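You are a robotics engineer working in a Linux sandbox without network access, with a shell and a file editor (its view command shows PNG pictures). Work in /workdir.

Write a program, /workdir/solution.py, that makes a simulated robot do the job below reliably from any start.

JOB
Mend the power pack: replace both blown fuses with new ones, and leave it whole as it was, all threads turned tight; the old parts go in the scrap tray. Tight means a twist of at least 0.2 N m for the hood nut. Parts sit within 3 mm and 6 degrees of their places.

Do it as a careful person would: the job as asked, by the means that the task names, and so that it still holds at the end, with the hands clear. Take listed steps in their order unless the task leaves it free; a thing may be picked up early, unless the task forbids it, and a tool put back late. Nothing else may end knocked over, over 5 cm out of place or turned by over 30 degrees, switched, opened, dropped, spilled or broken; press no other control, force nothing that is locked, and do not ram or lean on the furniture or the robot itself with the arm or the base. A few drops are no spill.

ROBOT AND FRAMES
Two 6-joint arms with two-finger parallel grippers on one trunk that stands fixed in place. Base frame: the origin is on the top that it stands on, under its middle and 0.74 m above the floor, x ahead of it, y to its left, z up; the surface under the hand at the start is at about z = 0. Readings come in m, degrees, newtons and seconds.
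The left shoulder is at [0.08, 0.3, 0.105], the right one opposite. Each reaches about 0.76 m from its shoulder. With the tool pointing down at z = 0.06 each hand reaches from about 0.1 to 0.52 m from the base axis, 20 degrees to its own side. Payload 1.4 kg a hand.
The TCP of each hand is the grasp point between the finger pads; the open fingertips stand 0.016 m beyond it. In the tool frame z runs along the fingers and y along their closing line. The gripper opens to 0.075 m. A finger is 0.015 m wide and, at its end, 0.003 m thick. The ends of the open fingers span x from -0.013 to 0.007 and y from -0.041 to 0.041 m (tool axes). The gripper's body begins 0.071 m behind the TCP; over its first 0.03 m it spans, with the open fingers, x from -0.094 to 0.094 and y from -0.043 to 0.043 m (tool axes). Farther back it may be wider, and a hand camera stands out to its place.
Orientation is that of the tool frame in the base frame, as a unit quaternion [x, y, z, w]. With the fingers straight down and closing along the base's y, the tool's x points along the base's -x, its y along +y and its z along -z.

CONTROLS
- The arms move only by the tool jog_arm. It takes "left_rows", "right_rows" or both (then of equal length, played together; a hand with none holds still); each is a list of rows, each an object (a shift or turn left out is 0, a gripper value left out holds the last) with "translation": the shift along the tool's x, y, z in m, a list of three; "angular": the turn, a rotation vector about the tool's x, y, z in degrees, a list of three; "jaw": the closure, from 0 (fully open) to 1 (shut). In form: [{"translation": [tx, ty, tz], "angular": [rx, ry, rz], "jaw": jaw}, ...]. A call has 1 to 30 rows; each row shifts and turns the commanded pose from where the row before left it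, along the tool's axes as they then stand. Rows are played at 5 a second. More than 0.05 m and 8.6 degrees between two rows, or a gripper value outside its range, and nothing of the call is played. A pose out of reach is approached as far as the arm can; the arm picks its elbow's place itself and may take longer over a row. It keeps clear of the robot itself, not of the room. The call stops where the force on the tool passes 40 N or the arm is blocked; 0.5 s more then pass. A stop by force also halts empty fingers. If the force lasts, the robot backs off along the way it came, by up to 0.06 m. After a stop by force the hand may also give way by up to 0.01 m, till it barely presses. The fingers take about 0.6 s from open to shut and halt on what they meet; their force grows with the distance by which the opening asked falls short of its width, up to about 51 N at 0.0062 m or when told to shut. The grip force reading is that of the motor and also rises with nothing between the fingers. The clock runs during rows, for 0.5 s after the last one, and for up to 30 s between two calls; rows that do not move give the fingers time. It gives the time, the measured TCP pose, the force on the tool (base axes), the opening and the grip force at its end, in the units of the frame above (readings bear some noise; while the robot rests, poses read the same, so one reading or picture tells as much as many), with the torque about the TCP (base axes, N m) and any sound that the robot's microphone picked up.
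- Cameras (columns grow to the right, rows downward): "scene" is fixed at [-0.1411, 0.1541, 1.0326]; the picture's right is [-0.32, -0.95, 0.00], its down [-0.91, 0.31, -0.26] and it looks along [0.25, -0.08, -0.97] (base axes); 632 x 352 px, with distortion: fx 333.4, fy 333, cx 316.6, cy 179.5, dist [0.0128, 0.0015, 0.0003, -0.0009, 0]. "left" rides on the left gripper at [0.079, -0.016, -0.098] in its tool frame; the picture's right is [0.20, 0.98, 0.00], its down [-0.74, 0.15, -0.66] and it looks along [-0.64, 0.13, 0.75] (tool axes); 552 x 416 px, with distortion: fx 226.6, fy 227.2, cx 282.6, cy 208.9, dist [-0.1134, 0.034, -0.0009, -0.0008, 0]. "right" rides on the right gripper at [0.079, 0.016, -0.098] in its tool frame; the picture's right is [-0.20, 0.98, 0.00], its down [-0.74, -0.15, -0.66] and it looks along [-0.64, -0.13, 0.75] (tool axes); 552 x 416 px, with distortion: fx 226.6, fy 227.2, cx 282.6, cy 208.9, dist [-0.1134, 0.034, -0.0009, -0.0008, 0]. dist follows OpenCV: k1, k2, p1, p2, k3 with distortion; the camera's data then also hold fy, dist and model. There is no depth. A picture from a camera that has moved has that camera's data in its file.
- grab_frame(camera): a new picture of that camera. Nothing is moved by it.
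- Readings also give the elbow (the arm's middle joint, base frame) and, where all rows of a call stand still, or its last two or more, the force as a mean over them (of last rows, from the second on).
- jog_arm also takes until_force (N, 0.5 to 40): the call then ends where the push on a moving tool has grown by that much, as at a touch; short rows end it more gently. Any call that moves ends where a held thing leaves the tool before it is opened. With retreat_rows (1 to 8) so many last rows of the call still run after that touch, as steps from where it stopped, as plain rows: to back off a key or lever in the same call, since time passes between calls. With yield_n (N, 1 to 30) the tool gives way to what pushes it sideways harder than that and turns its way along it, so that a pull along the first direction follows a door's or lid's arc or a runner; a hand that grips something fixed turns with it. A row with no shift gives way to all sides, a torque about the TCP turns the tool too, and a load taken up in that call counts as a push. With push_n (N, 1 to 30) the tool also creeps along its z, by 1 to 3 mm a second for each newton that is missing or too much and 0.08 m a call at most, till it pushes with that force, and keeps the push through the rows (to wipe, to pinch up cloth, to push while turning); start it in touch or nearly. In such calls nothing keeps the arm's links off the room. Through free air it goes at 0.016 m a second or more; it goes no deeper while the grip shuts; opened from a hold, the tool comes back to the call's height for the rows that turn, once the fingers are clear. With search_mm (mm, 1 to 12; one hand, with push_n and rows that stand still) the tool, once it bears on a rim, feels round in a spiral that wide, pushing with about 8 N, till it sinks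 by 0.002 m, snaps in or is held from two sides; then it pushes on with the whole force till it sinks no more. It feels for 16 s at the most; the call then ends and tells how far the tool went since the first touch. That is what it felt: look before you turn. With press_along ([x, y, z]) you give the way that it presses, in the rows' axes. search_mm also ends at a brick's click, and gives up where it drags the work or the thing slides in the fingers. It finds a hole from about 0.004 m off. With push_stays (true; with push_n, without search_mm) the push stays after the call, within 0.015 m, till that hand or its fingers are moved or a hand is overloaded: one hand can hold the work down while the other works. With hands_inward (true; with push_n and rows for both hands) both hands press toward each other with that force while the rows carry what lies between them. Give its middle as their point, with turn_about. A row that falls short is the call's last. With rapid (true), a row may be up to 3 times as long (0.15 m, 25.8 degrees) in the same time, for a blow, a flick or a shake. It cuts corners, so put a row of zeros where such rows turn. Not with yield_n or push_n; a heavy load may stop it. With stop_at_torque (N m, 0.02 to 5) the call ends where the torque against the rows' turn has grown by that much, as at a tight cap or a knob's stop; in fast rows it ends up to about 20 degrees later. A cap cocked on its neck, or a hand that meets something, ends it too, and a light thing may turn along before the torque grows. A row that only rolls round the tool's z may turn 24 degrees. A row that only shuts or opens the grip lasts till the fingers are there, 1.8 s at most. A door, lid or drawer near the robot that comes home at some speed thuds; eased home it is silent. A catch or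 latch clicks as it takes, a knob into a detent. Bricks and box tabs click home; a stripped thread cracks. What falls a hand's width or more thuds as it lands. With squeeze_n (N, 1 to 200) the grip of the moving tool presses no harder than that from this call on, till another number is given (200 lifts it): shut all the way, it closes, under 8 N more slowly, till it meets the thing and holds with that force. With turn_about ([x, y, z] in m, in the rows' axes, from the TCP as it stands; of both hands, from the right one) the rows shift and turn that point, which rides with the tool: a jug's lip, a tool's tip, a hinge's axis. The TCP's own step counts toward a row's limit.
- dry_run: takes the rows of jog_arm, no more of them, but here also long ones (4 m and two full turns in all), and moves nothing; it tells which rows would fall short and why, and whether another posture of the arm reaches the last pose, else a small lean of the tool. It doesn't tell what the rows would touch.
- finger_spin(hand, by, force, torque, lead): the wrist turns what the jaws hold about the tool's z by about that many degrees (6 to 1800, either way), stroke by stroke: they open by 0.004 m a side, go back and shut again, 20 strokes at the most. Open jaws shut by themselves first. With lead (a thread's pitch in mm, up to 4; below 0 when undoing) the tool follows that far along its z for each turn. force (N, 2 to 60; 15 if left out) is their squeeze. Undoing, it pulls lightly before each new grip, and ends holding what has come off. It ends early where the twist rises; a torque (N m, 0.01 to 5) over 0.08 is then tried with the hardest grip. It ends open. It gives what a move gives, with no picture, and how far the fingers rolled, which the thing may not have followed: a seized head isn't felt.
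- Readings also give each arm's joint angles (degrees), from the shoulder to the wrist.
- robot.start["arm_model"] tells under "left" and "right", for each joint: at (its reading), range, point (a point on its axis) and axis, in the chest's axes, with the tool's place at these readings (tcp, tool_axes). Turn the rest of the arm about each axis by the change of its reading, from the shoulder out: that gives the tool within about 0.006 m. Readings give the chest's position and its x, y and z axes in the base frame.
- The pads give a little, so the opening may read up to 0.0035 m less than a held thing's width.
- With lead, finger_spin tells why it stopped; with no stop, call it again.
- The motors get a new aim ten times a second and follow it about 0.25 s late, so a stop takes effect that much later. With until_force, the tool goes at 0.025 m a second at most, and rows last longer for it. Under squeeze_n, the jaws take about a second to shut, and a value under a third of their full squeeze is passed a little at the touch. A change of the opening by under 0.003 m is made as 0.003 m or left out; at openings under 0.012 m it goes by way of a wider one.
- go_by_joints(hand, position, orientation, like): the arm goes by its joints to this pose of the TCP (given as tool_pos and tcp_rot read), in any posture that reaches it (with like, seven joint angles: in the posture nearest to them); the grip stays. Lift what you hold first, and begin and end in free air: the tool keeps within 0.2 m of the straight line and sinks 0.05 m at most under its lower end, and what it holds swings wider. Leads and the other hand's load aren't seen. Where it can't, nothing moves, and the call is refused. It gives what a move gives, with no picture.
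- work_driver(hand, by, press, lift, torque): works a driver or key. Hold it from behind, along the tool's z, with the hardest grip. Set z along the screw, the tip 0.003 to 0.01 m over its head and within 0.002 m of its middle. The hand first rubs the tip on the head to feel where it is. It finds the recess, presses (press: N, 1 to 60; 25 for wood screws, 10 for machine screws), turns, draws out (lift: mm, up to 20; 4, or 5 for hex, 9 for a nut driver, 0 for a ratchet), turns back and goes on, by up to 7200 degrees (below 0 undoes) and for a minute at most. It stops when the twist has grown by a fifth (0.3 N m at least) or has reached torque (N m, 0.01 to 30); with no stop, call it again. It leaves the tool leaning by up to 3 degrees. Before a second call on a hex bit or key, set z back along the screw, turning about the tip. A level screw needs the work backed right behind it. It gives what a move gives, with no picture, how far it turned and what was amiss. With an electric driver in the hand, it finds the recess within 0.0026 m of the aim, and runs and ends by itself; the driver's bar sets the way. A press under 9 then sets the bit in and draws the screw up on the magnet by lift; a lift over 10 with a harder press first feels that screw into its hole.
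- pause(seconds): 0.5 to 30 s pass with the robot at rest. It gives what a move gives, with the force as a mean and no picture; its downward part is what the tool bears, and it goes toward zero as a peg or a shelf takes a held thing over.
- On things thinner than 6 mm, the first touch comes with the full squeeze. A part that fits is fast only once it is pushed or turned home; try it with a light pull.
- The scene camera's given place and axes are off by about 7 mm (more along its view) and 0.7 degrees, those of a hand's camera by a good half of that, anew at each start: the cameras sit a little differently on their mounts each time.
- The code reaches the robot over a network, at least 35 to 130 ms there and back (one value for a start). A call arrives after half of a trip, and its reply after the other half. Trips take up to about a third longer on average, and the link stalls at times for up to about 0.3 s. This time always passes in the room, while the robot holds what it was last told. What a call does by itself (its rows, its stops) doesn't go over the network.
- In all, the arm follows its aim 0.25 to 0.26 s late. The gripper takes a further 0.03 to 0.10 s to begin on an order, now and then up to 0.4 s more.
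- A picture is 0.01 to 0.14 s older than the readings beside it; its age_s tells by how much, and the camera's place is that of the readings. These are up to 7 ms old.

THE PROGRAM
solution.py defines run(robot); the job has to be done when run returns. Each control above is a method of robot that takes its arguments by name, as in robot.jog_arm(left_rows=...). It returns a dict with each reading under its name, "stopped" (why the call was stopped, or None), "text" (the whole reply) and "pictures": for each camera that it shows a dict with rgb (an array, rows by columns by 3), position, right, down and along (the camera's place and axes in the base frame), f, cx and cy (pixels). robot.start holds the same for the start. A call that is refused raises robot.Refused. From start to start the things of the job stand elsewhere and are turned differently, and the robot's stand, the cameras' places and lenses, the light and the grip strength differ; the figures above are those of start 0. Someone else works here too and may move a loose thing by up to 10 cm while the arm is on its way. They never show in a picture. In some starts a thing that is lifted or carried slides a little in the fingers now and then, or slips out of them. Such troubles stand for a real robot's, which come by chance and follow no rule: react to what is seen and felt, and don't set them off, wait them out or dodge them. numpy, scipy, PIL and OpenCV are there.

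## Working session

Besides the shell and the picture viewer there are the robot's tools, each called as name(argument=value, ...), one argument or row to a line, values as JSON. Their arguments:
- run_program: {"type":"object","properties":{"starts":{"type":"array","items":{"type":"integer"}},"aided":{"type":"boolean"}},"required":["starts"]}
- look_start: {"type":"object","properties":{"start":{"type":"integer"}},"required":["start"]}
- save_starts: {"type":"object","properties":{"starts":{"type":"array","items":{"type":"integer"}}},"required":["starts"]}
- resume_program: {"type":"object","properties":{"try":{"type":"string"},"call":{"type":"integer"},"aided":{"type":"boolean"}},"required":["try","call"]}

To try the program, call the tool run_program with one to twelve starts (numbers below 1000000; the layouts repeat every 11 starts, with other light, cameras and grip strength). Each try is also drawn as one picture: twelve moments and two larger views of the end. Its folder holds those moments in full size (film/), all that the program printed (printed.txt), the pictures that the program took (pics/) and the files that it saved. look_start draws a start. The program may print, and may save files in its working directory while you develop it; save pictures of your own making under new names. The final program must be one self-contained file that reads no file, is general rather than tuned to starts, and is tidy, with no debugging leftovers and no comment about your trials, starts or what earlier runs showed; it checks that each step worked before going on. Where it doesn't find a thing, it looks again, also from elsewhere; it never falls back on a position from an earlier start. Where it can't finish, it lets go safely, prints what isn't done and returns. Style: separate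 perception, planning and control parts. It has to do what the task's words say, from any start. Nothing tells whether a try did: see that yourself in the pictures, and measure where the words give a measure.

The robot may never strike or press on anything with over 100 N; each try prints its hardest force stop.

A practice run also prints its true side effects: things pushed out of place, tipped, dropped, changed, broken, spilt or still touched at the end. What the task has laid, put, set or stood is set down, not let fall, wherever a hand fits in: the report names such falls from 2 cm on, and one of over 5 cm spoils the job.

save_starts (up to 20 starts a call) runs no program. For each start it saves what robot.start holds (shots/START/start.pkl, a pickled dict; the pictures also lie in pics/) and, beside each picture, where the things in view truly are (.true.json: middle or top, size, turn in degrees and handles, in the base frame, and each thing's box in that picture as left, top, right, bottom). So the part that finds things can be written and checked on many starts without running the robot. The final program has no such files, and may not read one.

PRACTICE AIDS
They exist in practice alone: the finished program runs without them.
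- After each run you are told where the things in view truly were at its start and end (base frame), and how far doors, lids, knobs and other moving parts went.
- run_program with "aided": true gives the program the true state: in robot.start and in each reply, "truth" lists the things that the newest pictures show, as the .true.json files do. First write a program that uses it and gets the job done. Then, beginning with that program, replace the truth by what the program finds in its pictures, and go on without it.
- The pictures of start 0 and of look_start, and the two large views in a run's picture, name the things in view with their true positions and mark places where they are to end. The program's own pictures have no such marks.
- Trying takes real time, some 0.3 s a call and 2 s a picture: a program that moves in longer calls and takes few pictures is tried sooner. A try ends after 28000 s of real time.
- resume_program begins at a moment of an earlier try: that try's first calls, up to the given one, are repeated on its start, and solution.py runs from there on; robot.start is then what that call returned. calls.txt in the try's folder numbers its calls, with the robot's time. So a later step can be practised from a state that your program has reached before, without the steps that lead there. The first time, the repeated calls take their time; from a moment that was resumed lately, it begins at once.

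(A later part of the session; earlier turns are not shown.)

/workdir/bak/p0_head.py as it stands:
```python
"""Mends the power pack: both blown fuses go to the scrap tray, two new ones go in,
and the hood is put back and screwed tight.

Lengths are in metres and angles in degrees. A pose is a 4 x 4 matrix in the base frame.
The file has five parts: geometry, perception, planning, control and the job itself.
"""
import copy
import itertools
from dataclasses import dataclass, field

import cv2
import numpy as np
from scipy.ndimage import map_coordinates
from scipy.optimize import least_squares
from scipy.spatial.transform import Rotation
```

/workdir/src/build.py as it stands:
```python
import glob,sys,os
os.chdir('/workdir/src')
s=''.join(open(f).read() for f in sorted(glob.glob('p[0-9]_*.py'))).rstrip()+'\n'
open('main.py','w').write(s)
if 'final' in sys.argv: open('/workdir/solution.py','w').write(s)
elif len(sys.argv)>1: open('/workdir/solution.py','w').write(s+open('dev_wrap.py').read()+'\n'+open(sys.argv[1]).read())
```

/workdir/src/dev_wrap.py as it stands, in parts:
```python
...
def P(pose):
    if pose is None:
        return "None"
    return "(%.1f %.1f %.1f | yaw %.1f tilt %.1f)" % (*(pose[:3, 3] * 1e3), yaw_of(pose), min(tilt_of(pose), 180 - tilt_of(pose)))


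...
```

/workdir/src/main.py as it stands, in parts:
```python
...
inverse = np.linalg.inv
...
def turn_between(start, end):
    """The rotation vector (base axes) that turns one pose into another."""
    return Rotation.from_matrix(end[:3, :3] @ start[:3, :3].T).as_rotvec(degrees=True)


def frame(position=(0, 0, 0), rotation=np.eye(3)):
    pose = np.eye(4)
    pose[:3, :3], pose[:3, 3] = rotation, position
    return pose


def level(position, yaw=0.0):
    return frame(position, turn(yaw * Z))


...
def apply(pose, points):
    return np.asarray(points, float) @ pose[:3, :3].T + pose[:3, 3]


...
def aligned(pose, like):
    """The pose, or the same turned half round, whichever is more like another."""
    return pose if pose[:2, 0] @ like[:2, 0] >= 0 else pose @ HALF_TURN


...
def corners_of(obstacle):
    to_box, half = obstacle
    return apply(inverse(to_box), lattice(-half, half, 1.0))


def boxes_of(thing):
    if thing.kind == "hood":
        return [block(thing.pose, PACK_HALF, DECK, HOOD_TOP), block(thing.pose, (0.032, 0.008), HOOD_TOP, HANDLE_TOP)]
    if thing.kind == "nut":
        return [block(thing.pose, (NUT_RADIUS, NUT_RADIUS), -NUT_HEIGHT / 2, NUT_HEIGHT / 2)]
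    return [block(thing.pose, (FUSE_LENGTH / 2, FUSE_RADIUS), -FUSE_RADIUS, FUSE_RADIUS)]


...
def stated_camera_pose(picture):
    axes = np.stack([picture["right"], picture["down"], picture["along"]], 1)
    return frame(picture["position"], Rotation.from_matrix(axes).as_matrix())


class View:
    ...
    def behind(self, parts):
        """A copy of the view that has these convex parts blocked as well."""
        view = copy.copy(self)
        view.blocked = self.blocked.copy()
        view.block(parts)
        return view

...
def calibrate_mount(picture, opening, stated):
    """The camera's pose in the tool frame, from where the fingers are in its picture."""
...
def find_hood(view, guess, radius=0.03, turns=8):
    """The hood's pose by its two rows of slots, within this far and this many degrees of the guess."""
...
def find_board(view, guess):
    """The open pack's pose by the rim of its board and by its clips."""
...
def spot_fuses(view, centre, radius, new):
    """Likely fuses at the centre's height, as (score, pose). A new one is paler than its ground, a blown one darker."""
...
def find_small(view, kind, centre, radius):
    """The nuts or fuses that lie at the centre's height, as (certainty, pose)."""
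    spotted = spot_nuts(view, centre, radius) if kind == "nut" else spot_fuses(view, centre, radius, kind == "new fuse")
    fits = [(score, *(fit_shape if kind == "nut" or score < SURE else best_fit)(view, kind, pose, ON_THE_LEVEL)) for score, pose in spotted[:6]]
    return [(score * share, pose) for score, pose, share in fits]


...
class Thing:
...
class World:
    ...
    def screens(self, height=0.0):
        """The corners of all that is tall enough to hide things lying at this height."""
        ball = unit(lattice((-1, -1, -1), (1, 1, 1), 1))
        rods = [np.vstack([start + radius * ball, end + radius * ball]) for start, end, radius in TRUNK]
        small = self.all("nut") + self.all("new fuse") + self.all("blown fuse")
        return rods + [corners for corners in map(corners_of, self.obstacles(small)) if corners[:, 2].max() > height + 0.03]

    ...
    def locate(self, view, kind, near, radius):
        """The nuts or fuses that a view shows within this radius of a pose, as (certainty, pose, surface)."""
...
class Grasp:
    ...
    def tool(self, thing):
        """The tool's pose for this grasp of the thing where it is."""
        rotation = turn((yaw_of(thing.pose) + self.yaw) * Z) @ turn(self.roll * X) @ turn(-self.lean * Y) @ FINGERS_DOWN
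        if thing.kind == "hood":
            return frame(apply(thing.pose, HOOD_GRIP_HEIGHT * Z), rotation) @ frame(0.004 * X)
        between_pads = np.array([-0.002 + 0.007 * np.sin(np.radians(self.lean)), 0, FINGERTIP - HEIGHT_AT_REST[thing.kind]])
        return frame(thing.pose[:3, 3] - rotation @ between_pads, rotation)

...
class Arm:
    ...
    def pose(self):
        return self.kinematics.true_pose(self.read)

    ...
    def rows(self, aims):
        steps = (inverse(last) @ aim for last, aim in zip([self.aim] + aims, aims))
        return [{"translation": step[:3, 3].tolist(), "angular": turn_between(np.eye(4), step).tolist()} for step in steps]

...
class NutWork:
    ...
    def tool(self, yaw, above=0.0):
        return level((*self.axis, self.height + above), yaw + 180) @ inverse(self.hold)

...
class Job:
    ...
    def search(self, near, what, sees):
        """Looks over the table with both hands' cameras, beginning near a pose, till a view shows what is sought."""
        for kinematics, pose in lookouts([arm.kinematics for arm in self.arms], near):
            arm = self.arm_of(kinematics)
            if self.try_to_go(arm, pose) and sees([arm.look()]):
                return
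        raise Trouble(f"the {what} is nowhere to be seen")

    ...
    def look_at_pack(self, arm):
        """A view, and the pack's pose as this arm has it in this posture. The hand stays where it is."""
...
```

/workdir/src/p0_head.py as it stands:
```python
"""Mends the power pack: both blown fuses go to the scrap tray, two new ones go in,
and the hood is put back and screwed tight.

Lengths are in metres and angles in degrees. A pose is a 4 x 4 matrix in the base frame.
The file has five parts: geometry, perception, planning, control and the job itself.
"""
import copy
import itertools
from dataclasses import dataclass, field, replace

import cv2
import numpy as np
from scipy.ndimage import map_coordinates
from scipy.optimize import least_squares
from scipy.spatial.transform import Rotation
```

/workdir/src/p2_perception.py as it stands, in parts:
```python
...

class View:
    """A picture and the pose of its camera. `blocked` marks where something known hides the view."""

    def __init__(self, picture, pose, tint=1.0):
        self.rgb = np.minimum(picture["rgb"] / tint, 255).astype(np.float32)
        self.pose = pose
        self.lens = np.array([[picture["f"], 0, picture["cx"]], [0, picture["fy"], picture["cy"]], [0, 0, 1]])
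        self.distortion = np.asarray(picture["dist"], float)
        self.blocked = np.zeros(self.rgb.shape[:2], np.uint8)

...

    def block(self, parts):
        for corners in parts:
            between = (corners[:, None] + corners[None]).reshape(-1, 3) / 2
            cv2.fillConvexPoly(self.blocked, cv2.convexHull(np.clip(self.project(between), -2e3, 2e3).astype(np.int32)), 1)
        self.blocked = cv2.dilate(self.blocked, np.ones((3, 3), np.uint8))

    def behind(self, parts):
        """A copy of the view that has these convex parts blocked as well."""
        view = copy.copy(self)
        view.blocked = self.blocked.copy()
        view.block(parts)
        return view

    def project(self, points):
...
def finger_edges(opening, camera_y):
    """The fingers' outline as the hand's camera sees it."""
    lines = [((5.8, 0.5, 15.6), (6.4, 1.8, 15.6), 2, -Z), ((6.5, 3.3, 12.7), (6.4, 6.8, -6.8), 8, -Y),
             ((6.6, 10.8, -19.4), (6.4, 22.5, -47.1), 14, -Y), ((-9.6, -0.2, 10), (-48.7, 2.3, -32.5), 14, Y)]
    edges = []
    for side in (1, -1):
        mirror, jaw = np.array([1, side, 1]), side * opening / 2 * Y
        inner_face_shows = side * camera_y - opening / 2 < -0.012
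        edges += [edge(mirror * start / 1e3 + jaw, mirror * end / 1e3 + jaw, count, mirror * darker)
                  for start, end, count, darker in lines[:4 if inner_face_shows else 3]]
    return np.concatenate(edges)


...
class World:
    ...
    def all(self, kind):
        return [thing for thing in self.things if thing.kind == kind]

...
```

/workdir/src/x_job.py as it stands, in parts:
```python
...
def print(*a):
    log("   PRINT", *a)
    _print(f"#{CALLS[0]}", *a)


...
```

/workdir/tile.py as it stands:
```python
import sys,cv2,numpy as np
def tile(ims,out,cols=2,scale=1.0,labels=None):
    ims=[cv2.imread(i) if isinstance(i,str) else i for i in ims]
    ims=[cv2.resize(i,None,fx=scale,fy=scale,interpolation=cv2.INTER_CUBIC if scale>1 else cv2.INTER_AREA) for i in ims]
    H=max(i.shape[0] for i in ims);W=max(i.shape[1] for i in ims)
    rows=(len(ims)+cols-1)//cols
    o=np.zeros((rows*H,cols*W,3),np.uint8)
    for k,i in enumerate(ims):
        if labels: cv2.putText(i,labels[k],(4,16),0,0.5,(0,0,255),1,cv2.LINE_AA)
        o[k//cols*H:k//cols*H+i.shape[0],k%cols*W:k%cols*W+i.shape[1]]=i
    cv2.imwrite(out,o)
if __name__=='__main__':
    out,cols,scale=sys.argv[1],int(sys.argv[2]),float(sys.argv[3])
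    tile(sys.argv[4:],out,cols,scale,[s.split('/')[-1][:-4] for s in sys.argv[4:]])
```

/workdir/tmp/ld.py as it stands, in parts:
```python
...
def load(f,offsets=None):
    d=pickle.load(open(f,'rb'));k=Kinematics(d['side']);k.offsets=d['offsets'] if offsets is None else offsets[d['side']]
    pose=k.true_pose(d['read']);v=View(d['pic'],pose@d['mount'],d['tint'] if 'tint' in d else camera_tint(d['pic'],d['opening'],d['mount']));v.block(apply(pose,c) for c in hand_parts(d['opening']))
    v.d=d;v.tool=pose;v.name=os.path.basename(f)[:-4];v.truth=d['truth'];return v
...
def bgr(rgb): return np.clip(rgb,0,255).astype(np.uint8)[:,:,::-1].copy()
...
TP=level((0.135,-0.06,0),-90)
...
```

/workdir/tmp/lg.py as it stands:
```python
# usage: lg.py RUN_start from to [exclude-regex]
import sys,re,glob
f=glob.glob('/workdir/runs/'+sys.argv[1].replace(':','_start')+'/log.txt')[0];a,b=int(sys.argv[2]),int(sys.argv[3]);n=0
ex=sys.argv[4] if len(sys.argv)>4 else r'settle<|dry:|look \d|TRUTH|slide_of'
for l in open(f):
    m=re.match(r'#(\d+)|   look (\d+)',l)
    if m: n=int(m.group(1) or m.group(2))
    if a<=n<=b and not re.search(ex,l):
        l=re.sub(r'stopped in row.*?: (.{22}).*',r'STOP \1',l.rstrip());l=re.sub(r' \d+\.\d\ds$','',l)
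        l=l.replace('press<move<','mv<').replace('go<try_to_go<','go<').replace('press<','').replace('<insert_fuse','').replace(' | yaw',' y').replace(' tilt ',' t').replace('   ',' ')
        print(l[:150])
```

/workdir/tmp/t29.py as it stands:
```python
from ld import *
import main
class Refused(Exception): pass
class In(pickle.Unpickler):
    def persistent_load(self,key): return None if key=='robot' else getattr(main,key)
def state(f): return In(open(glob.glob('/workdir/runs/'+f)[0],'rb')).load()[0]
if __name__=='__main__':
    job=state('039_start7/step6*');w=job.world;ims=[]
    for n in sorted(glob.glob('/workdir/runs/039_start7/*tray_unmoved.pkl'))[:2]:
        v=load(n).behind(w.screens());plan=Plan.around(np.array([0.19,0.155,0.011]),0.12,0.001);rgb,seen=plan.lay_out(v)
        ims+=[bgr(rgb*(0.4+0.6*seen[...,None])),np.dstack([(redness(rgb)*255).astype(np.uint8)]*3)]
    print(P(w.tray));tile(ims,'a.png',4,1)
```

View /workdir/tmp/a.png

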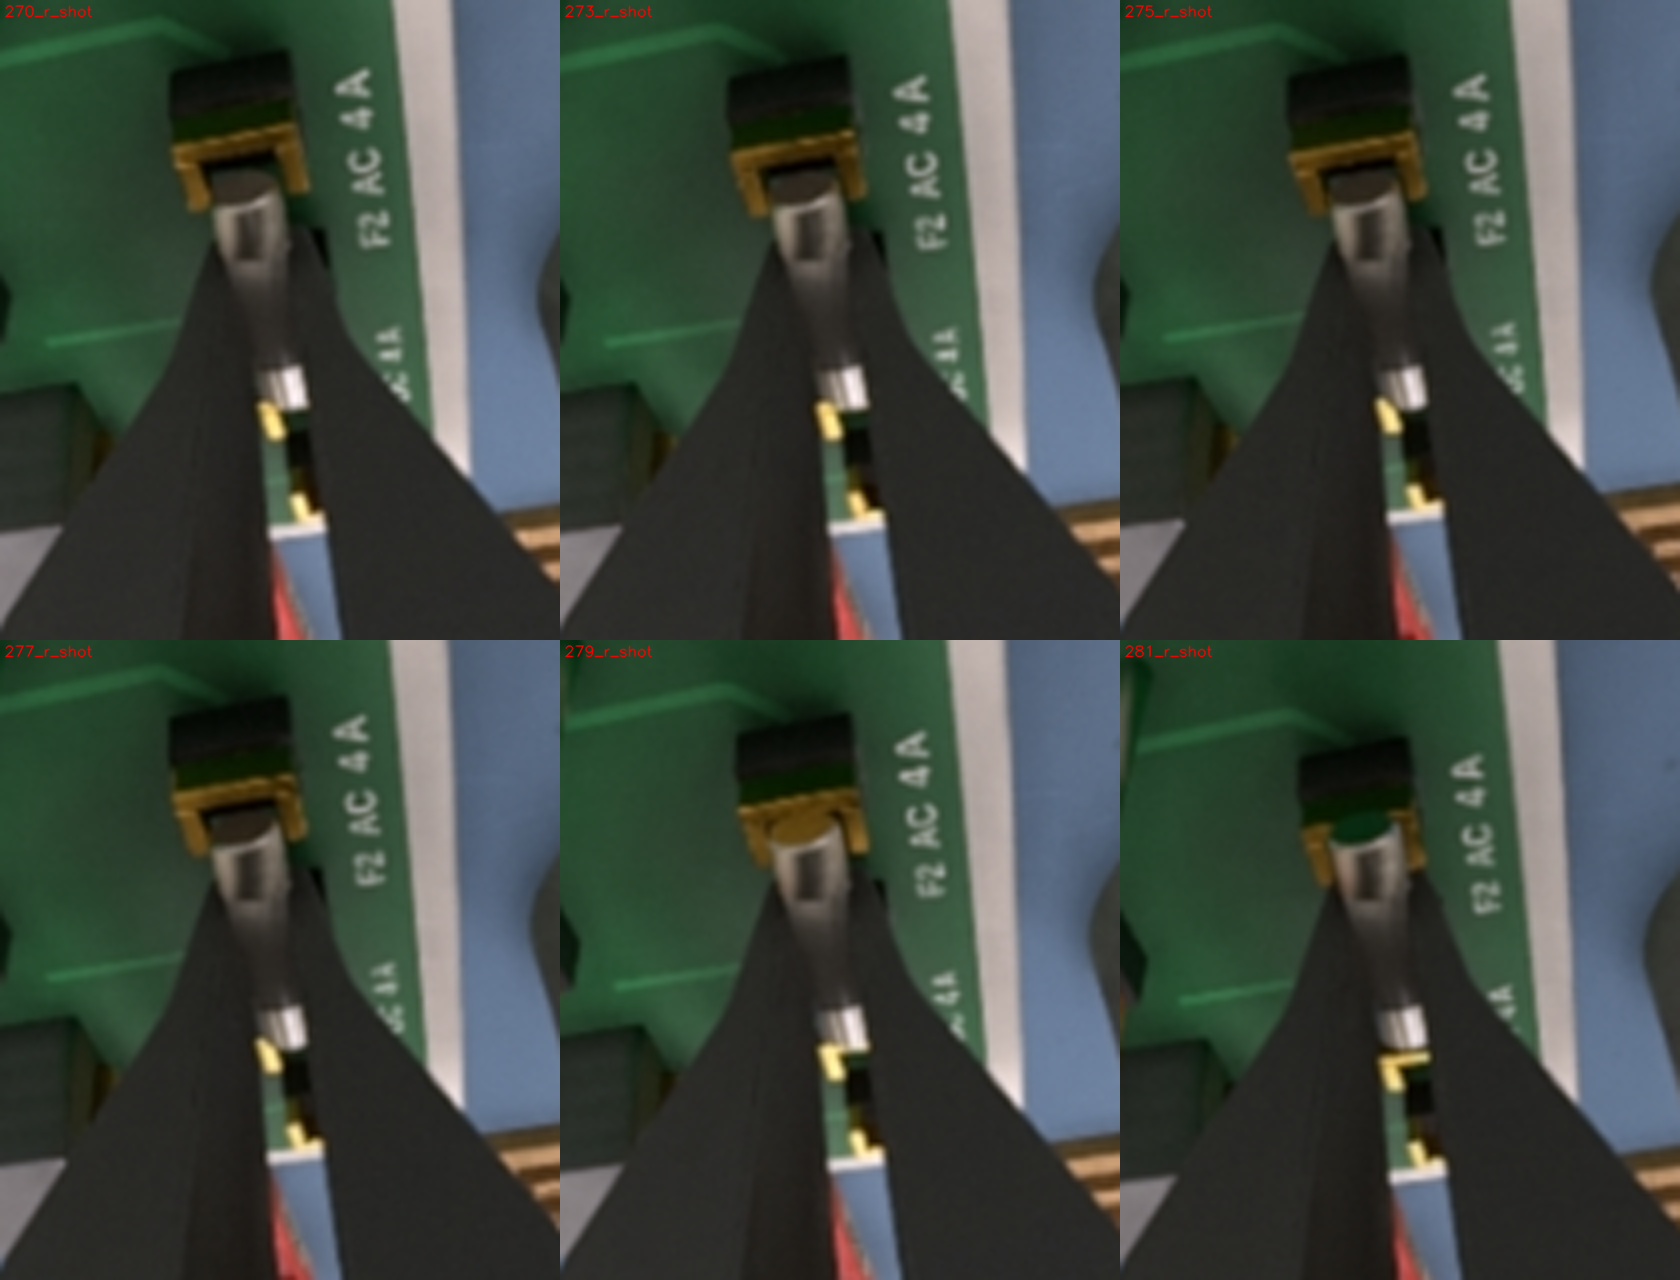

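```bash
cd /workdir/tmp; cat > t45.py <<'E'
from ld import *
import re
R={}
for run in sorted(glob.glob('/workdir/runs/040*')+glob.glob('/workdir/runs/03[7-9]*')):
    log=open(run+'/log.txt').read()
    for f in sorted(glob.glob(run+'/*look_at_pack.pkl')):
        n=os.path.basename(f)[:-4];v=load(f);kind=v.d['held']
        if kind not in('new fuse','nut'): continue
        m=re.search('look '+n+r'\n(.*)',log);g=re.findall(r'\(([-\d.]+) ([-\d.]+)',m.group(1))
        if not g: continue
        ch=[t for t in v.truth if 'chassis' in t['name'] and 'centre' in t][0];C=aligned(level((*ch['centre'][:2],0),ch['yaw']),TP)
        tf=max((t for t in v.truth if t['name'].endswith(kind) and 'centre' in t),key=lambda t:t['centre'][2])
        guess=level([float(s)/1e3 for s in g[0]]+[0],-90);held=Thing(kind,v.tool@v.d['hold']);vb=v.behind([corners_of(boxes_of(held)[0])])
        p=find_board(vb,guess) if kind!='nut' else find_hood(vb,guess,0.02,4)
        if p is None: continue
        tr=inverse(v.tool)@p@inverse(C)@frame(tf['centre'])
        print(run[-7:],n[:5],kind,'true hold',(tr[:3,3]*1e3).round(1),'est',(v.d['hold'][:3,3]*1e3).round(1),'pack z %.1f'%(p[2,3]*1e3)) if kind=='nut' else 0
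        R.setdefault((kind,run[-10:],n[4]),[]).append((tr[:3,3]-v.d['hold'][:3,3])*1e3)
for k,e in sorted(R.items()): print(k,len(e),np.median(e,0).round(1))
E
python3 t45.py
```

```text
start10 429_l nut true hold [-2.8 -1.   9.3] est [-3.2  0.   8.5] pack z -0.7
start10 431_l nut true hold [-3.6 -0.9  9.4] est [-3.3  0.   8.5] pack z -0.4
_start5 500_l nut true hold [-6.8  1.3  9.9] est [-5.1 -0.   8.9] pack z -0.9
_start5 502_l nut true hold [-6.4  1.6 10.2] est [-4.6 -0.   8.9] pack z -0.8
_start5 580_r nut true hold [-4.2  0.8  9.1] est [-1.9  0.   8. ] pack z 0.0
_start7 366_l nut true hold [-4.3 -0.5  9.6] est [-2.5 -0.   8.1] pack z -0.5
_start7 368_l nut true hold [-3.1 -0.7 10.1] est [-2.4 -0.   8.1] pack z -0.2
('new fuse', '037_start6', 'r') 8 [-0.7  0.5  1.6]
('new fuse', '038_start6', 'r') 2 [-0.2  0.4  1.1]
('new fuse', '040_start0', 'r') 12 [-1.1  0.4  1.9]
('new fuse', '040_start1', 'r') 10 [-0.9  0.4  1.5]
('new fuse', '040_start5', 'l') 16 [-0.6  0.3  0.9]
('new fuse', '040_start7', 'r') 4 [0.  0.5 1.2]
('new fuse', '040_start8', 'r') 9 [-1.   0.4  1.7]
('new fuse', '040_start9', 'l') 4 [ 0.  -0.1  1. ]
('new fuse', '40_start10', 'l') 7 [-0.6  0.4  0.3]
('nut', '040_start5', 'l') 2 [-1.7  1.4  1.1]
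('nut', '040_start5', 'r') 1 [-2.3  0.8  1.1]
('nut', '040_start7', 'l') 2 [-1.2 -0.6  1.8]
('nut', '40_start10', 'l') 2 [ 0.  -1.   0.9]
```

```bash
cd /workdir/tmp; cat > t46.py <<'E'
from ld import *
import main
fe=main.finger_edges
for s in (0,5,13,27):
    st=pickle.load(open(f'/workdir/shots/{s}/start.pkl','rb'))
    for side in('left','right'):
        read=frame(st[side+'_tool_pos'],Rotation.from_quat(st[side+'_tcp_rot']).as_matrix());pic=st['pictures'][side]
        stated=inverse(read)@stated_camera_pose(pic);o=st[side+'_grip_width']
        a=calibrate_mount(pic,o,stated);b=calibrate_mount(pic,o+0.001,stated)
        print(s,side,((b-a)[:3,3]*1e3).round(2),turn_between(a,b).round(2))
E
python3 t46.py; python3 lg.py 040:2 244 275 'settle<|dry:|look \d|slide_of|find_board' | cut -c1-150;  python3 lg.py 040:4 240 275 'settle<|dry:|look \d|slide_of|find_board' | cut -c1-150
```

```text
0 left [ 1.1  -0.17 -1.49] [ 0.01 -0.06  0.02]
0 right [ 1.14  0.18 -1.39] [ 0.   -0.11 -0.04]
5 left [ 1.14 -0.29 -1.47] [-0.04 -0.07 -0.01]
5 right [ 1.08  0.03 -1.57] [-0.06 -0.06 -0.07]
13 left [ 1.13 -0.22 -1.46] [-0.01 -0.09 -0.02]
13 right [ 1.03  0.37 -1.27] [ 0.04 -0.08  0.05]
27 left [ 1.09 -0.28 -1.52] [-0.03 -0.05  0.01]
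27 right [ 1.21  0.28 -1.27] [ 0.05 -0.13  0.01]
#245 l go<withdraw<try_to_go 9 (252.0 351.4 157.8 y15 t0.1) lag 1.2 0.4 2.2 / -0.0 Fz -1.4 Tz 0.03 w20.7 g0
#247 r go<approach 22 (123.4 53.2 65.8 y91 t0.7) lag -0.3 -0.7 -0.1 / -0.3 Fz 1.7 Tz 0.03 w48.0 g0
 approach -> ('right', Grasp(width=0.038, gap=0.005, yaw=270, lean=0, roll=0.0))
 sees new fuse False table (123.1 54.5 5.0 y -178.8 t0.0)
#249 r mv<back_off 5 (121.4 52.6 100.5 y92 t0.3) lag 1.7 0.2 5.3 / -0.3 Fz -2.5 Tz 0.02 w48.0 g0
#251 r go<withdraw<try_to_go 23 (255.9 -349.8 160.9 y-14 t0.2) lag -2.7 -1.9 -0.9 / -0.5 Fz 0.2 Tz 0.04 w48.0 g0
#253 l go<search 17 (91.5 12.1 160.3 y-84 t0.6) lag -1.2 -0.5 -0.3 / -0.1 Fz 0.1 Tz 0.0 w20.7 g0
 sees new fuse True table (123.1 54.5 5.0 y -179.2 t0.0)
#256 l go<withdraw<try_to_go 17 (255.2 352.7 159.9 y15 t0.4) lag -2.0 -0.9 0.1 / 0.2 Fz 0.7 Tz 0.03 w20.7 g0
#258 r go<approach 22 (121.7 52.7 70.5 y91 t0.5) lag 1.4 -0.2 -4.8 / 0.0 Fz 0.8 Tz 0.0 w48.0 g0
 approach -> ('right', Grasp(width=0.038, gap=0.005, yaw=270, lean=0, roll=0.0))
 sees new fuse True table (120.7 54.8 5.0 y -177.5 t0.0)
#260 r mv<close_in 4 (120.1 54.2 40.1 y92 t0.3) lag 0.7 -1.5 0.5 / -0.0 Fz -0.3 Tz -0.04 w48.0 g0
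 sees new fuse False table (120.7 54.8 5.0 y -177.5 t0.0)
#267 r mv<back_off 5 (120.7 54.5 82.2 y93 t0.0) lag -0.1 -1.3 -0.8 / -0.1 Fz -0.4 Tz -0.01 w48.0 g0
#269 r go<withdraw<try_to_go 24 (255.8 -351.0 159.1 y-15 t0.2) lag -2.6 -0.7 0.9 / -0.4 Fz -0.7 Tz -0.02 w48.0 g0
#271 l go<search 17 (89.8 11.6 159.3 y-84 t0.3) lag 0.5 0.0 0.7 / -0.4 Fz -3.1 Tz -0.04 w20.7 g0
 sees new fuse True table (122.6 54.7 5.0 y -178.7 t0.0)
#274 l go<withdraw<try_to_go 17 (253.7 353.2 163.2 y15 t0.3) lag -0.5 -1.4 -3.2 / 0.2 Fz 0.6 Tz 0.01 w20.7 g0
#240 l touch<set_down 5 (190.8 133.9 18.8 y-1 t0.1) lag 0.5 0.5 -6.2 / 0.3 Fz -0.1 Tz -0.02 w8.8 g59 STOP the force on the tool 
 touch -> -0.8
#241 l release<set_down<scrap_fuse 1 (190.8 134.0 18.4 y-1 t0.2) lag 0.0 -0.1 0.4 / 0.0 Fz 0.6 Tz -0.05 w20.7 g0
#242 l mv<back_off 5 (191.8 133.9 66.9 y-1 t0.2) lag -0.9 0.0 1.5 / -0.1 Fz -2.4 Tz -0.02 w20.7 g0
 sees blown fuse True tray (192.9 134.5 9.0 y 178.5 t0.0)
 TRUTH hood[246, -468, 36]-179.0/0 orangerelay[169, -90, 67]-90.0/0 newfuse[218, 65, 5]-172.0/0 newfuse[39, -117, 5]-156.0/0 hoodnut[257, 322, 7]-46.0
===== 8 fit the first new fuse call 243
#245 l go<approach 3 (221.0 63.5 64.2 y7 t0.2) lag -2.3 -2.5 1.4 / -0.3 Fz -0.6 Tz 0.0 w23.8 g0
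 approach -> ('left', Grasp(width=0.01, gap=0.007, yaw=180, lean=0, roll=0))
 sees new fuse False table (220.6 61.2 5.0 y -173.1 t0.0)
#247 l mv<back_off 4 (221.8 63.7 101.4 y7 t0.4) lag -0.8 0.0 2.8 / -0.1 Fz -1.8 Tz 0.02 w23.8 g0
#249 l go<search 9 (205.6 48.0 160.3 y-59 t4.2) lag -0.6 0.8 -0.3 / -0.6 Fz -0.4 Tz 0.0 w23.8 g0
 sees new fuse True table (218.7 62.9 5.0 y -173.5 t0.0)
#252 l go<approach 9 (217.1 61.5 66.7 y6 t0.1) lag -0.5 1.2 -1.1 / 0.0 Fz 0.2 Tz -0.02 w23.8 g0
 approach -> ('left', Grasp(width=0.01, gap=0.007, yaw=180, lean=0, roll=0))
 sees new fuse False table (218.7 62.9 5.0 y -173.5 t0.0)
#254 l mv<back_off 5 (218.3 60.2 105.8 y7 t0.5) lag -1.2 1.3 0.9 / -0.1 Fz -0.7 Tz -0.02 w23.8 g0
#256 l go<search 9 (206.0 47.5 161.2 y-60 t4.1) lag -1.0 1.3 -1.2 / -0.2 Fz 1.2 Tz 0.06 w23.8 g0
 sees new fuse True table (218.4 62.8 5.0 y -173.2 t0.0)
#259 l go<approach 9 (217.2 60.7 66.1 y6 t0.1) lag -0.8 1.8 -0.5 / 0.3 Fz -1.3 Tz -0.02 w23.8 g0
 approach -> ('left', Grasp(width=0.01, gap=0.007, yaw=180, lean=0, roll=0))
 sees new fuse False table (218.4 62.8 5.0 y -173.2 t0.0)
#261 l mv<back_off 5 (217.4 60.1 104.4 y7 t0.0) lag -0.2 0.6 1.7 / -0.1 Fz -0.1 Tz 0.03 w23.8 g0
 PRINT Trying to fit the first new fuse: the new fuse isn't where it was seen.
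#262 l stop_pressing<get_clear<attempt 1 (217.8 59.3 105.1 y7 t0.1) lag -0.4 0.8 -0.7 / -0.0 Fz -0.1 Tz 0.01 w23.8 g0
#263 l mv<get_clear 7 (217.9 58.6 158.6 y7 t3.8) lag -0.1 0.7 1.3 / -0.1 Fz -1.7 Tz -0.06 w23.8 g0
#264 r stop_pressing<get_clear<attempt 1 (256.4 -351.0 161.8 y-14 t0.9) lag -1.1 -0.5 -0.6 / -0.3 Fz -2.1 Tz 0.01 w75.0 g0
#266 l go<search 9 (205.7 48.7 161.4 y-60 t4.1) lag -0.7 0.1 -1.4 / -0.2 Fz -2.2 Tz 0.01 w23.8 g0
 sees new fuse True table (218.9 63.1 5.0 y -173.3 t0.0)
#269 l go<approach 9 (216.5 61.6 65.8 y7 t0.1) lag 0.3 1.3 -0.2 / -0.1 Fz 0.2 Tz -0.02 w23.8 g0
 approach -> ('left', Grasp(width=0.01, gap=0.007, yaw=180, lean=0, roll=0))
 sees new fuse False table (218.9 63.1 5.0 y -173.3 t0.0)
#271 l mv<back_off 5 (216.4 60.8 104.5 y7 t0.2) lag 0.2 0.8 1.3 / 0.1 Fz 0.1 Tz -0.03 w23.8 g0
#273 l go<search 9 (205.6 48.8 161.2 y-60 t4.2) lag -0.6 0.0 -1.2 / -0.4 Fz 1.2 Tz 0.02 w23.8 g0
 sees new fuse True table (219.1 63.1 5.0 y -173.2 t0.0)
```

```bash
cd /workdir/tmp; sed -i 's|side \* opening / 2 \* Y$|side * (opening / 2 + 0.0004) * Y|' ../src/p2_perception.py; grep -n "mirror, jaw" ../src/p2_perception.py; python3 - <<'E'
from ld import *
fs=[glob.glob(f'/workdir/runs/040_start{s}/{n}_*.pkl')[0] for s,n in ((2,248),(2,259),(2,266),(4,246),(4,253),(4,250))]
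tile([bgr(load(f).rgb)[40:330,130:440].copy() for f in fs],'a.png',3,2,[os.path.basename(f) for f in fs])
E
```

```text
221:        mirror, jaw = np.array([1, side, 1]), side * (opening / 2 + 0.0004) * Y
```

View /workdir/tmp/a.png

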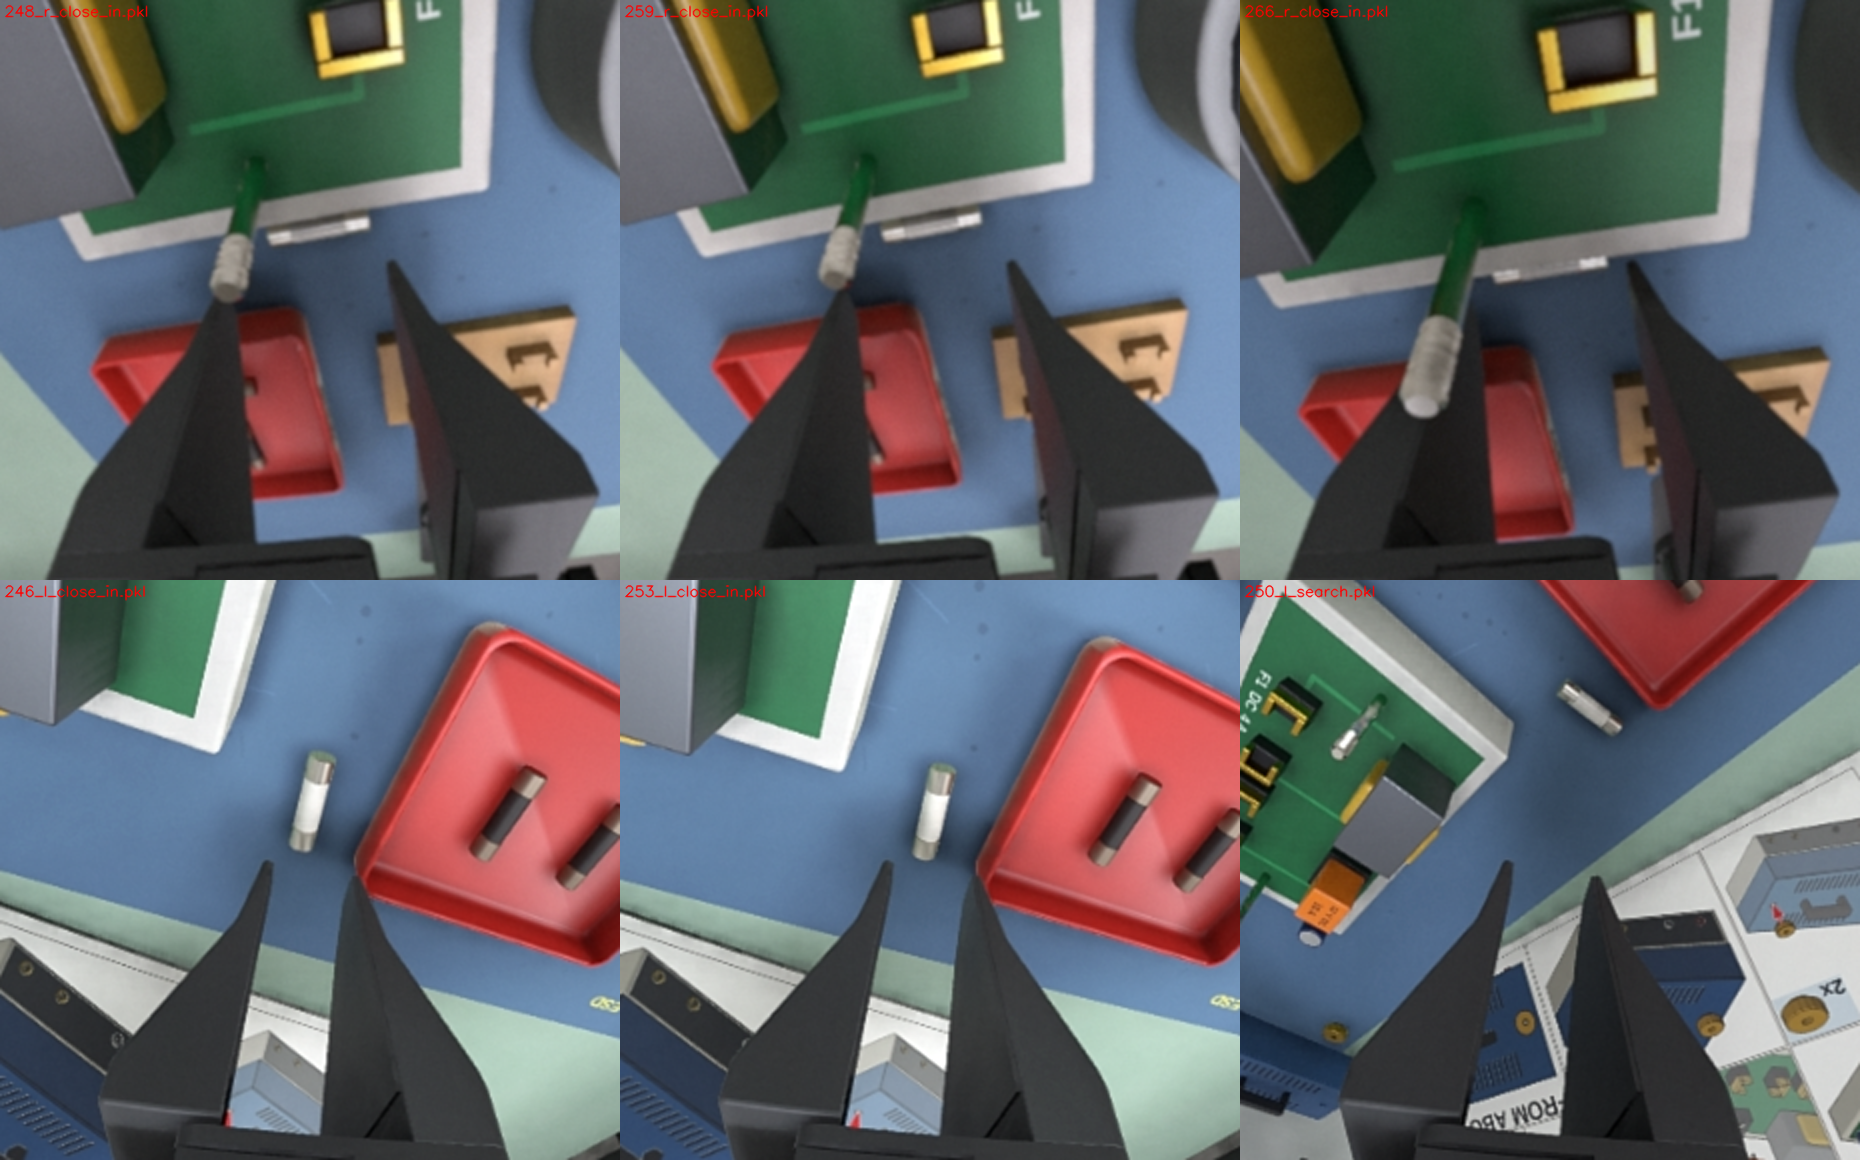

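```bash
cd /workdir/tmp; cat > t47.py <<'E'
from t29 import *
job=state('040_start4/step8*');w=job.world
v=load(glob.glob('/workdir/runs/040_start4/246_*.pkl')[0]);f=job.new[0]
print(P(f.pose),P(w.leaflet),P(w.tray))
print([(round(c,2),P(p),s) for c,p,s in w.locate(v,'new fuse',f.pose,0.13)])
vb=v.behind(w.screens(0));print([(s,P(p)) for s,p in spot_fuses(vb,f.pose[:3,3],0.13,True)],[(s,P(p)) for s,p in spot_fuses(v,f.pose[:3,3],0.13,True)])
print([(s,P(p)) for s,p in find_small(vb,'new fuse',f.pose[:3,3],0.13)])
tile([bgr(vb.rgb*(1-0.6*vb.blocked[...,None]))],'a.png',1,1.5)
E
python3 t47.py
```

```text
(220.6 61.2 5.0 | yaw -173.1 tilt 0.0) (319.0 -42.0 0.0 | yaw -100.0 tilt 0.0) (194.3 154.7 0.0 | yaw 88.6 tilt 0.0)
[(np.float64(0.17), '(294.4 -41.3 5.0 | yaw 87.7 tilt 0.0)', 'table'), (np.float64(0.14), '(295.5 -12.1 5.0 | yaw 88.1 tilt 0.0)', 'table')]
[(np.float32(0.44438958), '(290.6 -56.3 5.0 | yaw 70.0 tilt 0.0)'), (np.float32(0.4314649), '(292.1 -35.3 5.0 | yaw 70.0 tilt 0.0)'), (np.float32(0.41686493), '(293.6 -11.3 5.0 | yaw 70.0 tilt 0.0)'), (np.float32(0.3765424), '(289.1 -72.8 5.0 | yaw 100.0 tilt 0.0)')] [(np.float32(0.9757388), '(217.1 62.2 5.0 | yaw 10.0 tilt 0.0)'), (np.float32(0.6827724), '(203.6 0.7 5.0 | yaw 90.0 tilt 0.0)'), (np.float32(0.57853895), '(187.1 21.7 5.0 | yaw 160.0 tilt 0.0)'), (np.float32(0.5422141), '(166.1 23.2 5.0 | yaw 160.0 tilt 0.0)'), (np.float32(0.4930544), '(296.6 83.2 5.0 | yaw 90.0 tilt 0.0)'), (np.float32(0.49025896), '(301.1 165.7 5.0 | yaw 70.0 tilt 0.0)'), (np.float32(0.47147), '(295.1 20.2 5.0 | yaw 70.0 tilt 0.0)'), (np.float32(0.47055423), '(148.1 23.2 5.0 | yaw 160.0 tilt 0.0)'), (np.float32(0.46892175), '(203.6 -20.3 5.0 | yaw 110.0 tilt 0.0)'), (np.float32(0.44438958), '(290.6 -56.3 5.0 | yaw 70.0 tilt 0.0)'), (np.float32(0.4314649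), '(292.1 -35.3 5.0 | yaw 70.0 tilt 0.0)'), (np.float32(0.41686493), '(293.6 -11.3 5.0 | yaw 70.0 tilt 0.0)'), (np.float32(0.3825129), '(196.1 183.7 5.0 | yaw 0.0 tilt 0.0)'), (np.float32(0.38200358), '(196.1 137.2 5.0 | yaw 0.0 tilt 0.0)'), (np.float32(0.37978247), '(233.6 66.7 5.0 | yaw 30.0 tilt 0.0)'), (np.float32(0.3784232), '(200.6 63.7 5.0 | yaw 160.0 tilt 0.0)'), (np.float32(0.3765424), '(289.1 -72.8 5.0 | yaw 100.0 tilt 0.0)'), (np.float32(0.36966333), '(296.6 36.7 5.0 | yaw 100.0 tilt 0.0)'), (np.float32(0.35616866), '(299.6 185.2 5.0 | yaw 110.0 tilt 0.0)'), (np.float32(0.32878897), '(316.1 179.2 5.0 | yaw 20.0 tilt 0.0)'), (np.float32(0.31869394), '(133.1 30.7 5.0 | yaw 140.0 tilt 0.0)')]
[(np.float64(0.16522176754780304), '(293.7 -61.0 5.0 | yaw 88.3 tilt 0.0)'), (np.float64(0.16779190964168972), '(294.4 -41.3 5.0 | yaw 87.7 tilt 0.0)'), (np.float64(0.14276196287102894), '(295.5 -12.1 5.0 | yaw 88.1 tilt 0.0)'), (np.float64(0.14756390935665853), '(293.1 -79.7 5.0 | yaw 88.1 tilt 0.0)')]
```

View /workdir/tmp/a.png

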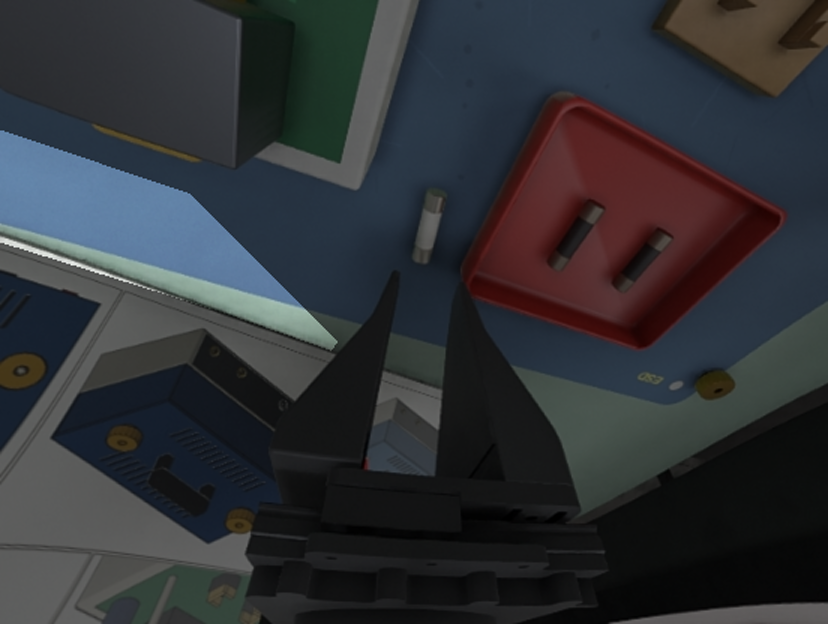

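```bash
cd /workdir/src; python3 - <<'E'
s=open('p2_perception.py').read()
old=s[s.index('    def block(self, parts):'):s.index('    def behind(self, parts):')]
new='''    def block(self, parts):
        rays = pixel_rays(self.blocked.shape, tuple(self.lens.ravel()), tuple(self.distortion))
        for corners in parts:
            faces = ConvexHull(np.vstack([np.zeros(3), apply(inverse(self.pose), corners)])).equations
            through_eye = faces[np.abs(faces[:, 3]) < 1e-9, :3].astype(np.float32)
            self.blocked |= (through_eye @ rays < 0).all(0).reshape(self.blocked.shape)
        self.blocked = cv2.dilate(self.blocked, np.ones((3, 3), np.uint8))

'''
s=s.replace(old,new)
s=s.replace('''class View:
''','''@functools.cache
def pixel_rays(shape, lens, distortion):
    """The line of sight of each pixel in the camera's frame, as three rows."""
    pixels = np.indices(shape, np.float32)[::-1].reshape(2, -1).T
    ideal = cv2.undistortPoints(pixels[:, None].copy(), np.reshape(lens, (3, 3)), np.array(distortion))[:, 0]
    return np.vstack([ideal.T, np.ones(len(ideal), np.float32)])


class View:
''')
open('p2_perception.py','w').write(s)
s=open('p0_head.py').read()
s=s.replace('import copy\n','import copy\nimport functools\n').replace('from scipy.spatial.transform','from scipy.spatial import ConvexHull\nfrom scipy.spatial.transform')
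open('p0_head.py','w').write(s)
E
python3 build.py; cd ../tmp; cat >> t47.py <<'E'
t=time.process_time();v.behind(w.screens(0));print(time.process_time()-t)
r=pixel_rays(v.blocked.shape,tuple(v.lens.ravel()),tuple(v.distortion)).T
px=v.project(apply(v.pose,r)).reshape(416,552,2);print(np.abs(px-np.indices((416,552))[::-1].transpose(1,2,0)).max())
E
python3 t47.py | cut -c1-200
```

```text
(220.6 61.2 5.0 | yaw -173.1 tilt 0.0) (319.0 -42.0 0.0 | yaw -100.0 tilt 0.0) (194.3 154.7 0.0 | yaw 88.6 tilt 0.0)
[(np.float64(0.55), '(155.3 26.9 51.0 | yaw -1.6 tilt 0.0)', 'board'), (np.float64(0.26), '(182.9 10.4 51.0 | yaw 88.1 tilt 0.0)', 'board'), (np.float64(0.37), '(150.3 27.0 51.0 | yaw 178.4 tilt 0.0)'
[(np.float32(0.9757388), '(217.1 62.2 5.0 | yaw 10.0 tilt 0.0)'), (np.float32(0.47147), '(295.1 20.2 5.0 | yaw 70.0 tilt 0.0)'), (np.float32(0.46708894), '(299.6 165.7 5.0 | yaw 70.0 tilt 0.0)'), (np.
[(np.float64(0.8293779999017715), '(215.8 62.6 5.0 | yaw 6.6 tilt 0.0)'), (np.float64(0.18662354101737338), '(296.9 28.5 5.0 | yaw 88.1 tilt 0.0)'), (np.float64(0.20435141026973724), '(301.7 169.6 5.0
0.017077583999999923
0.20622038200190218
```

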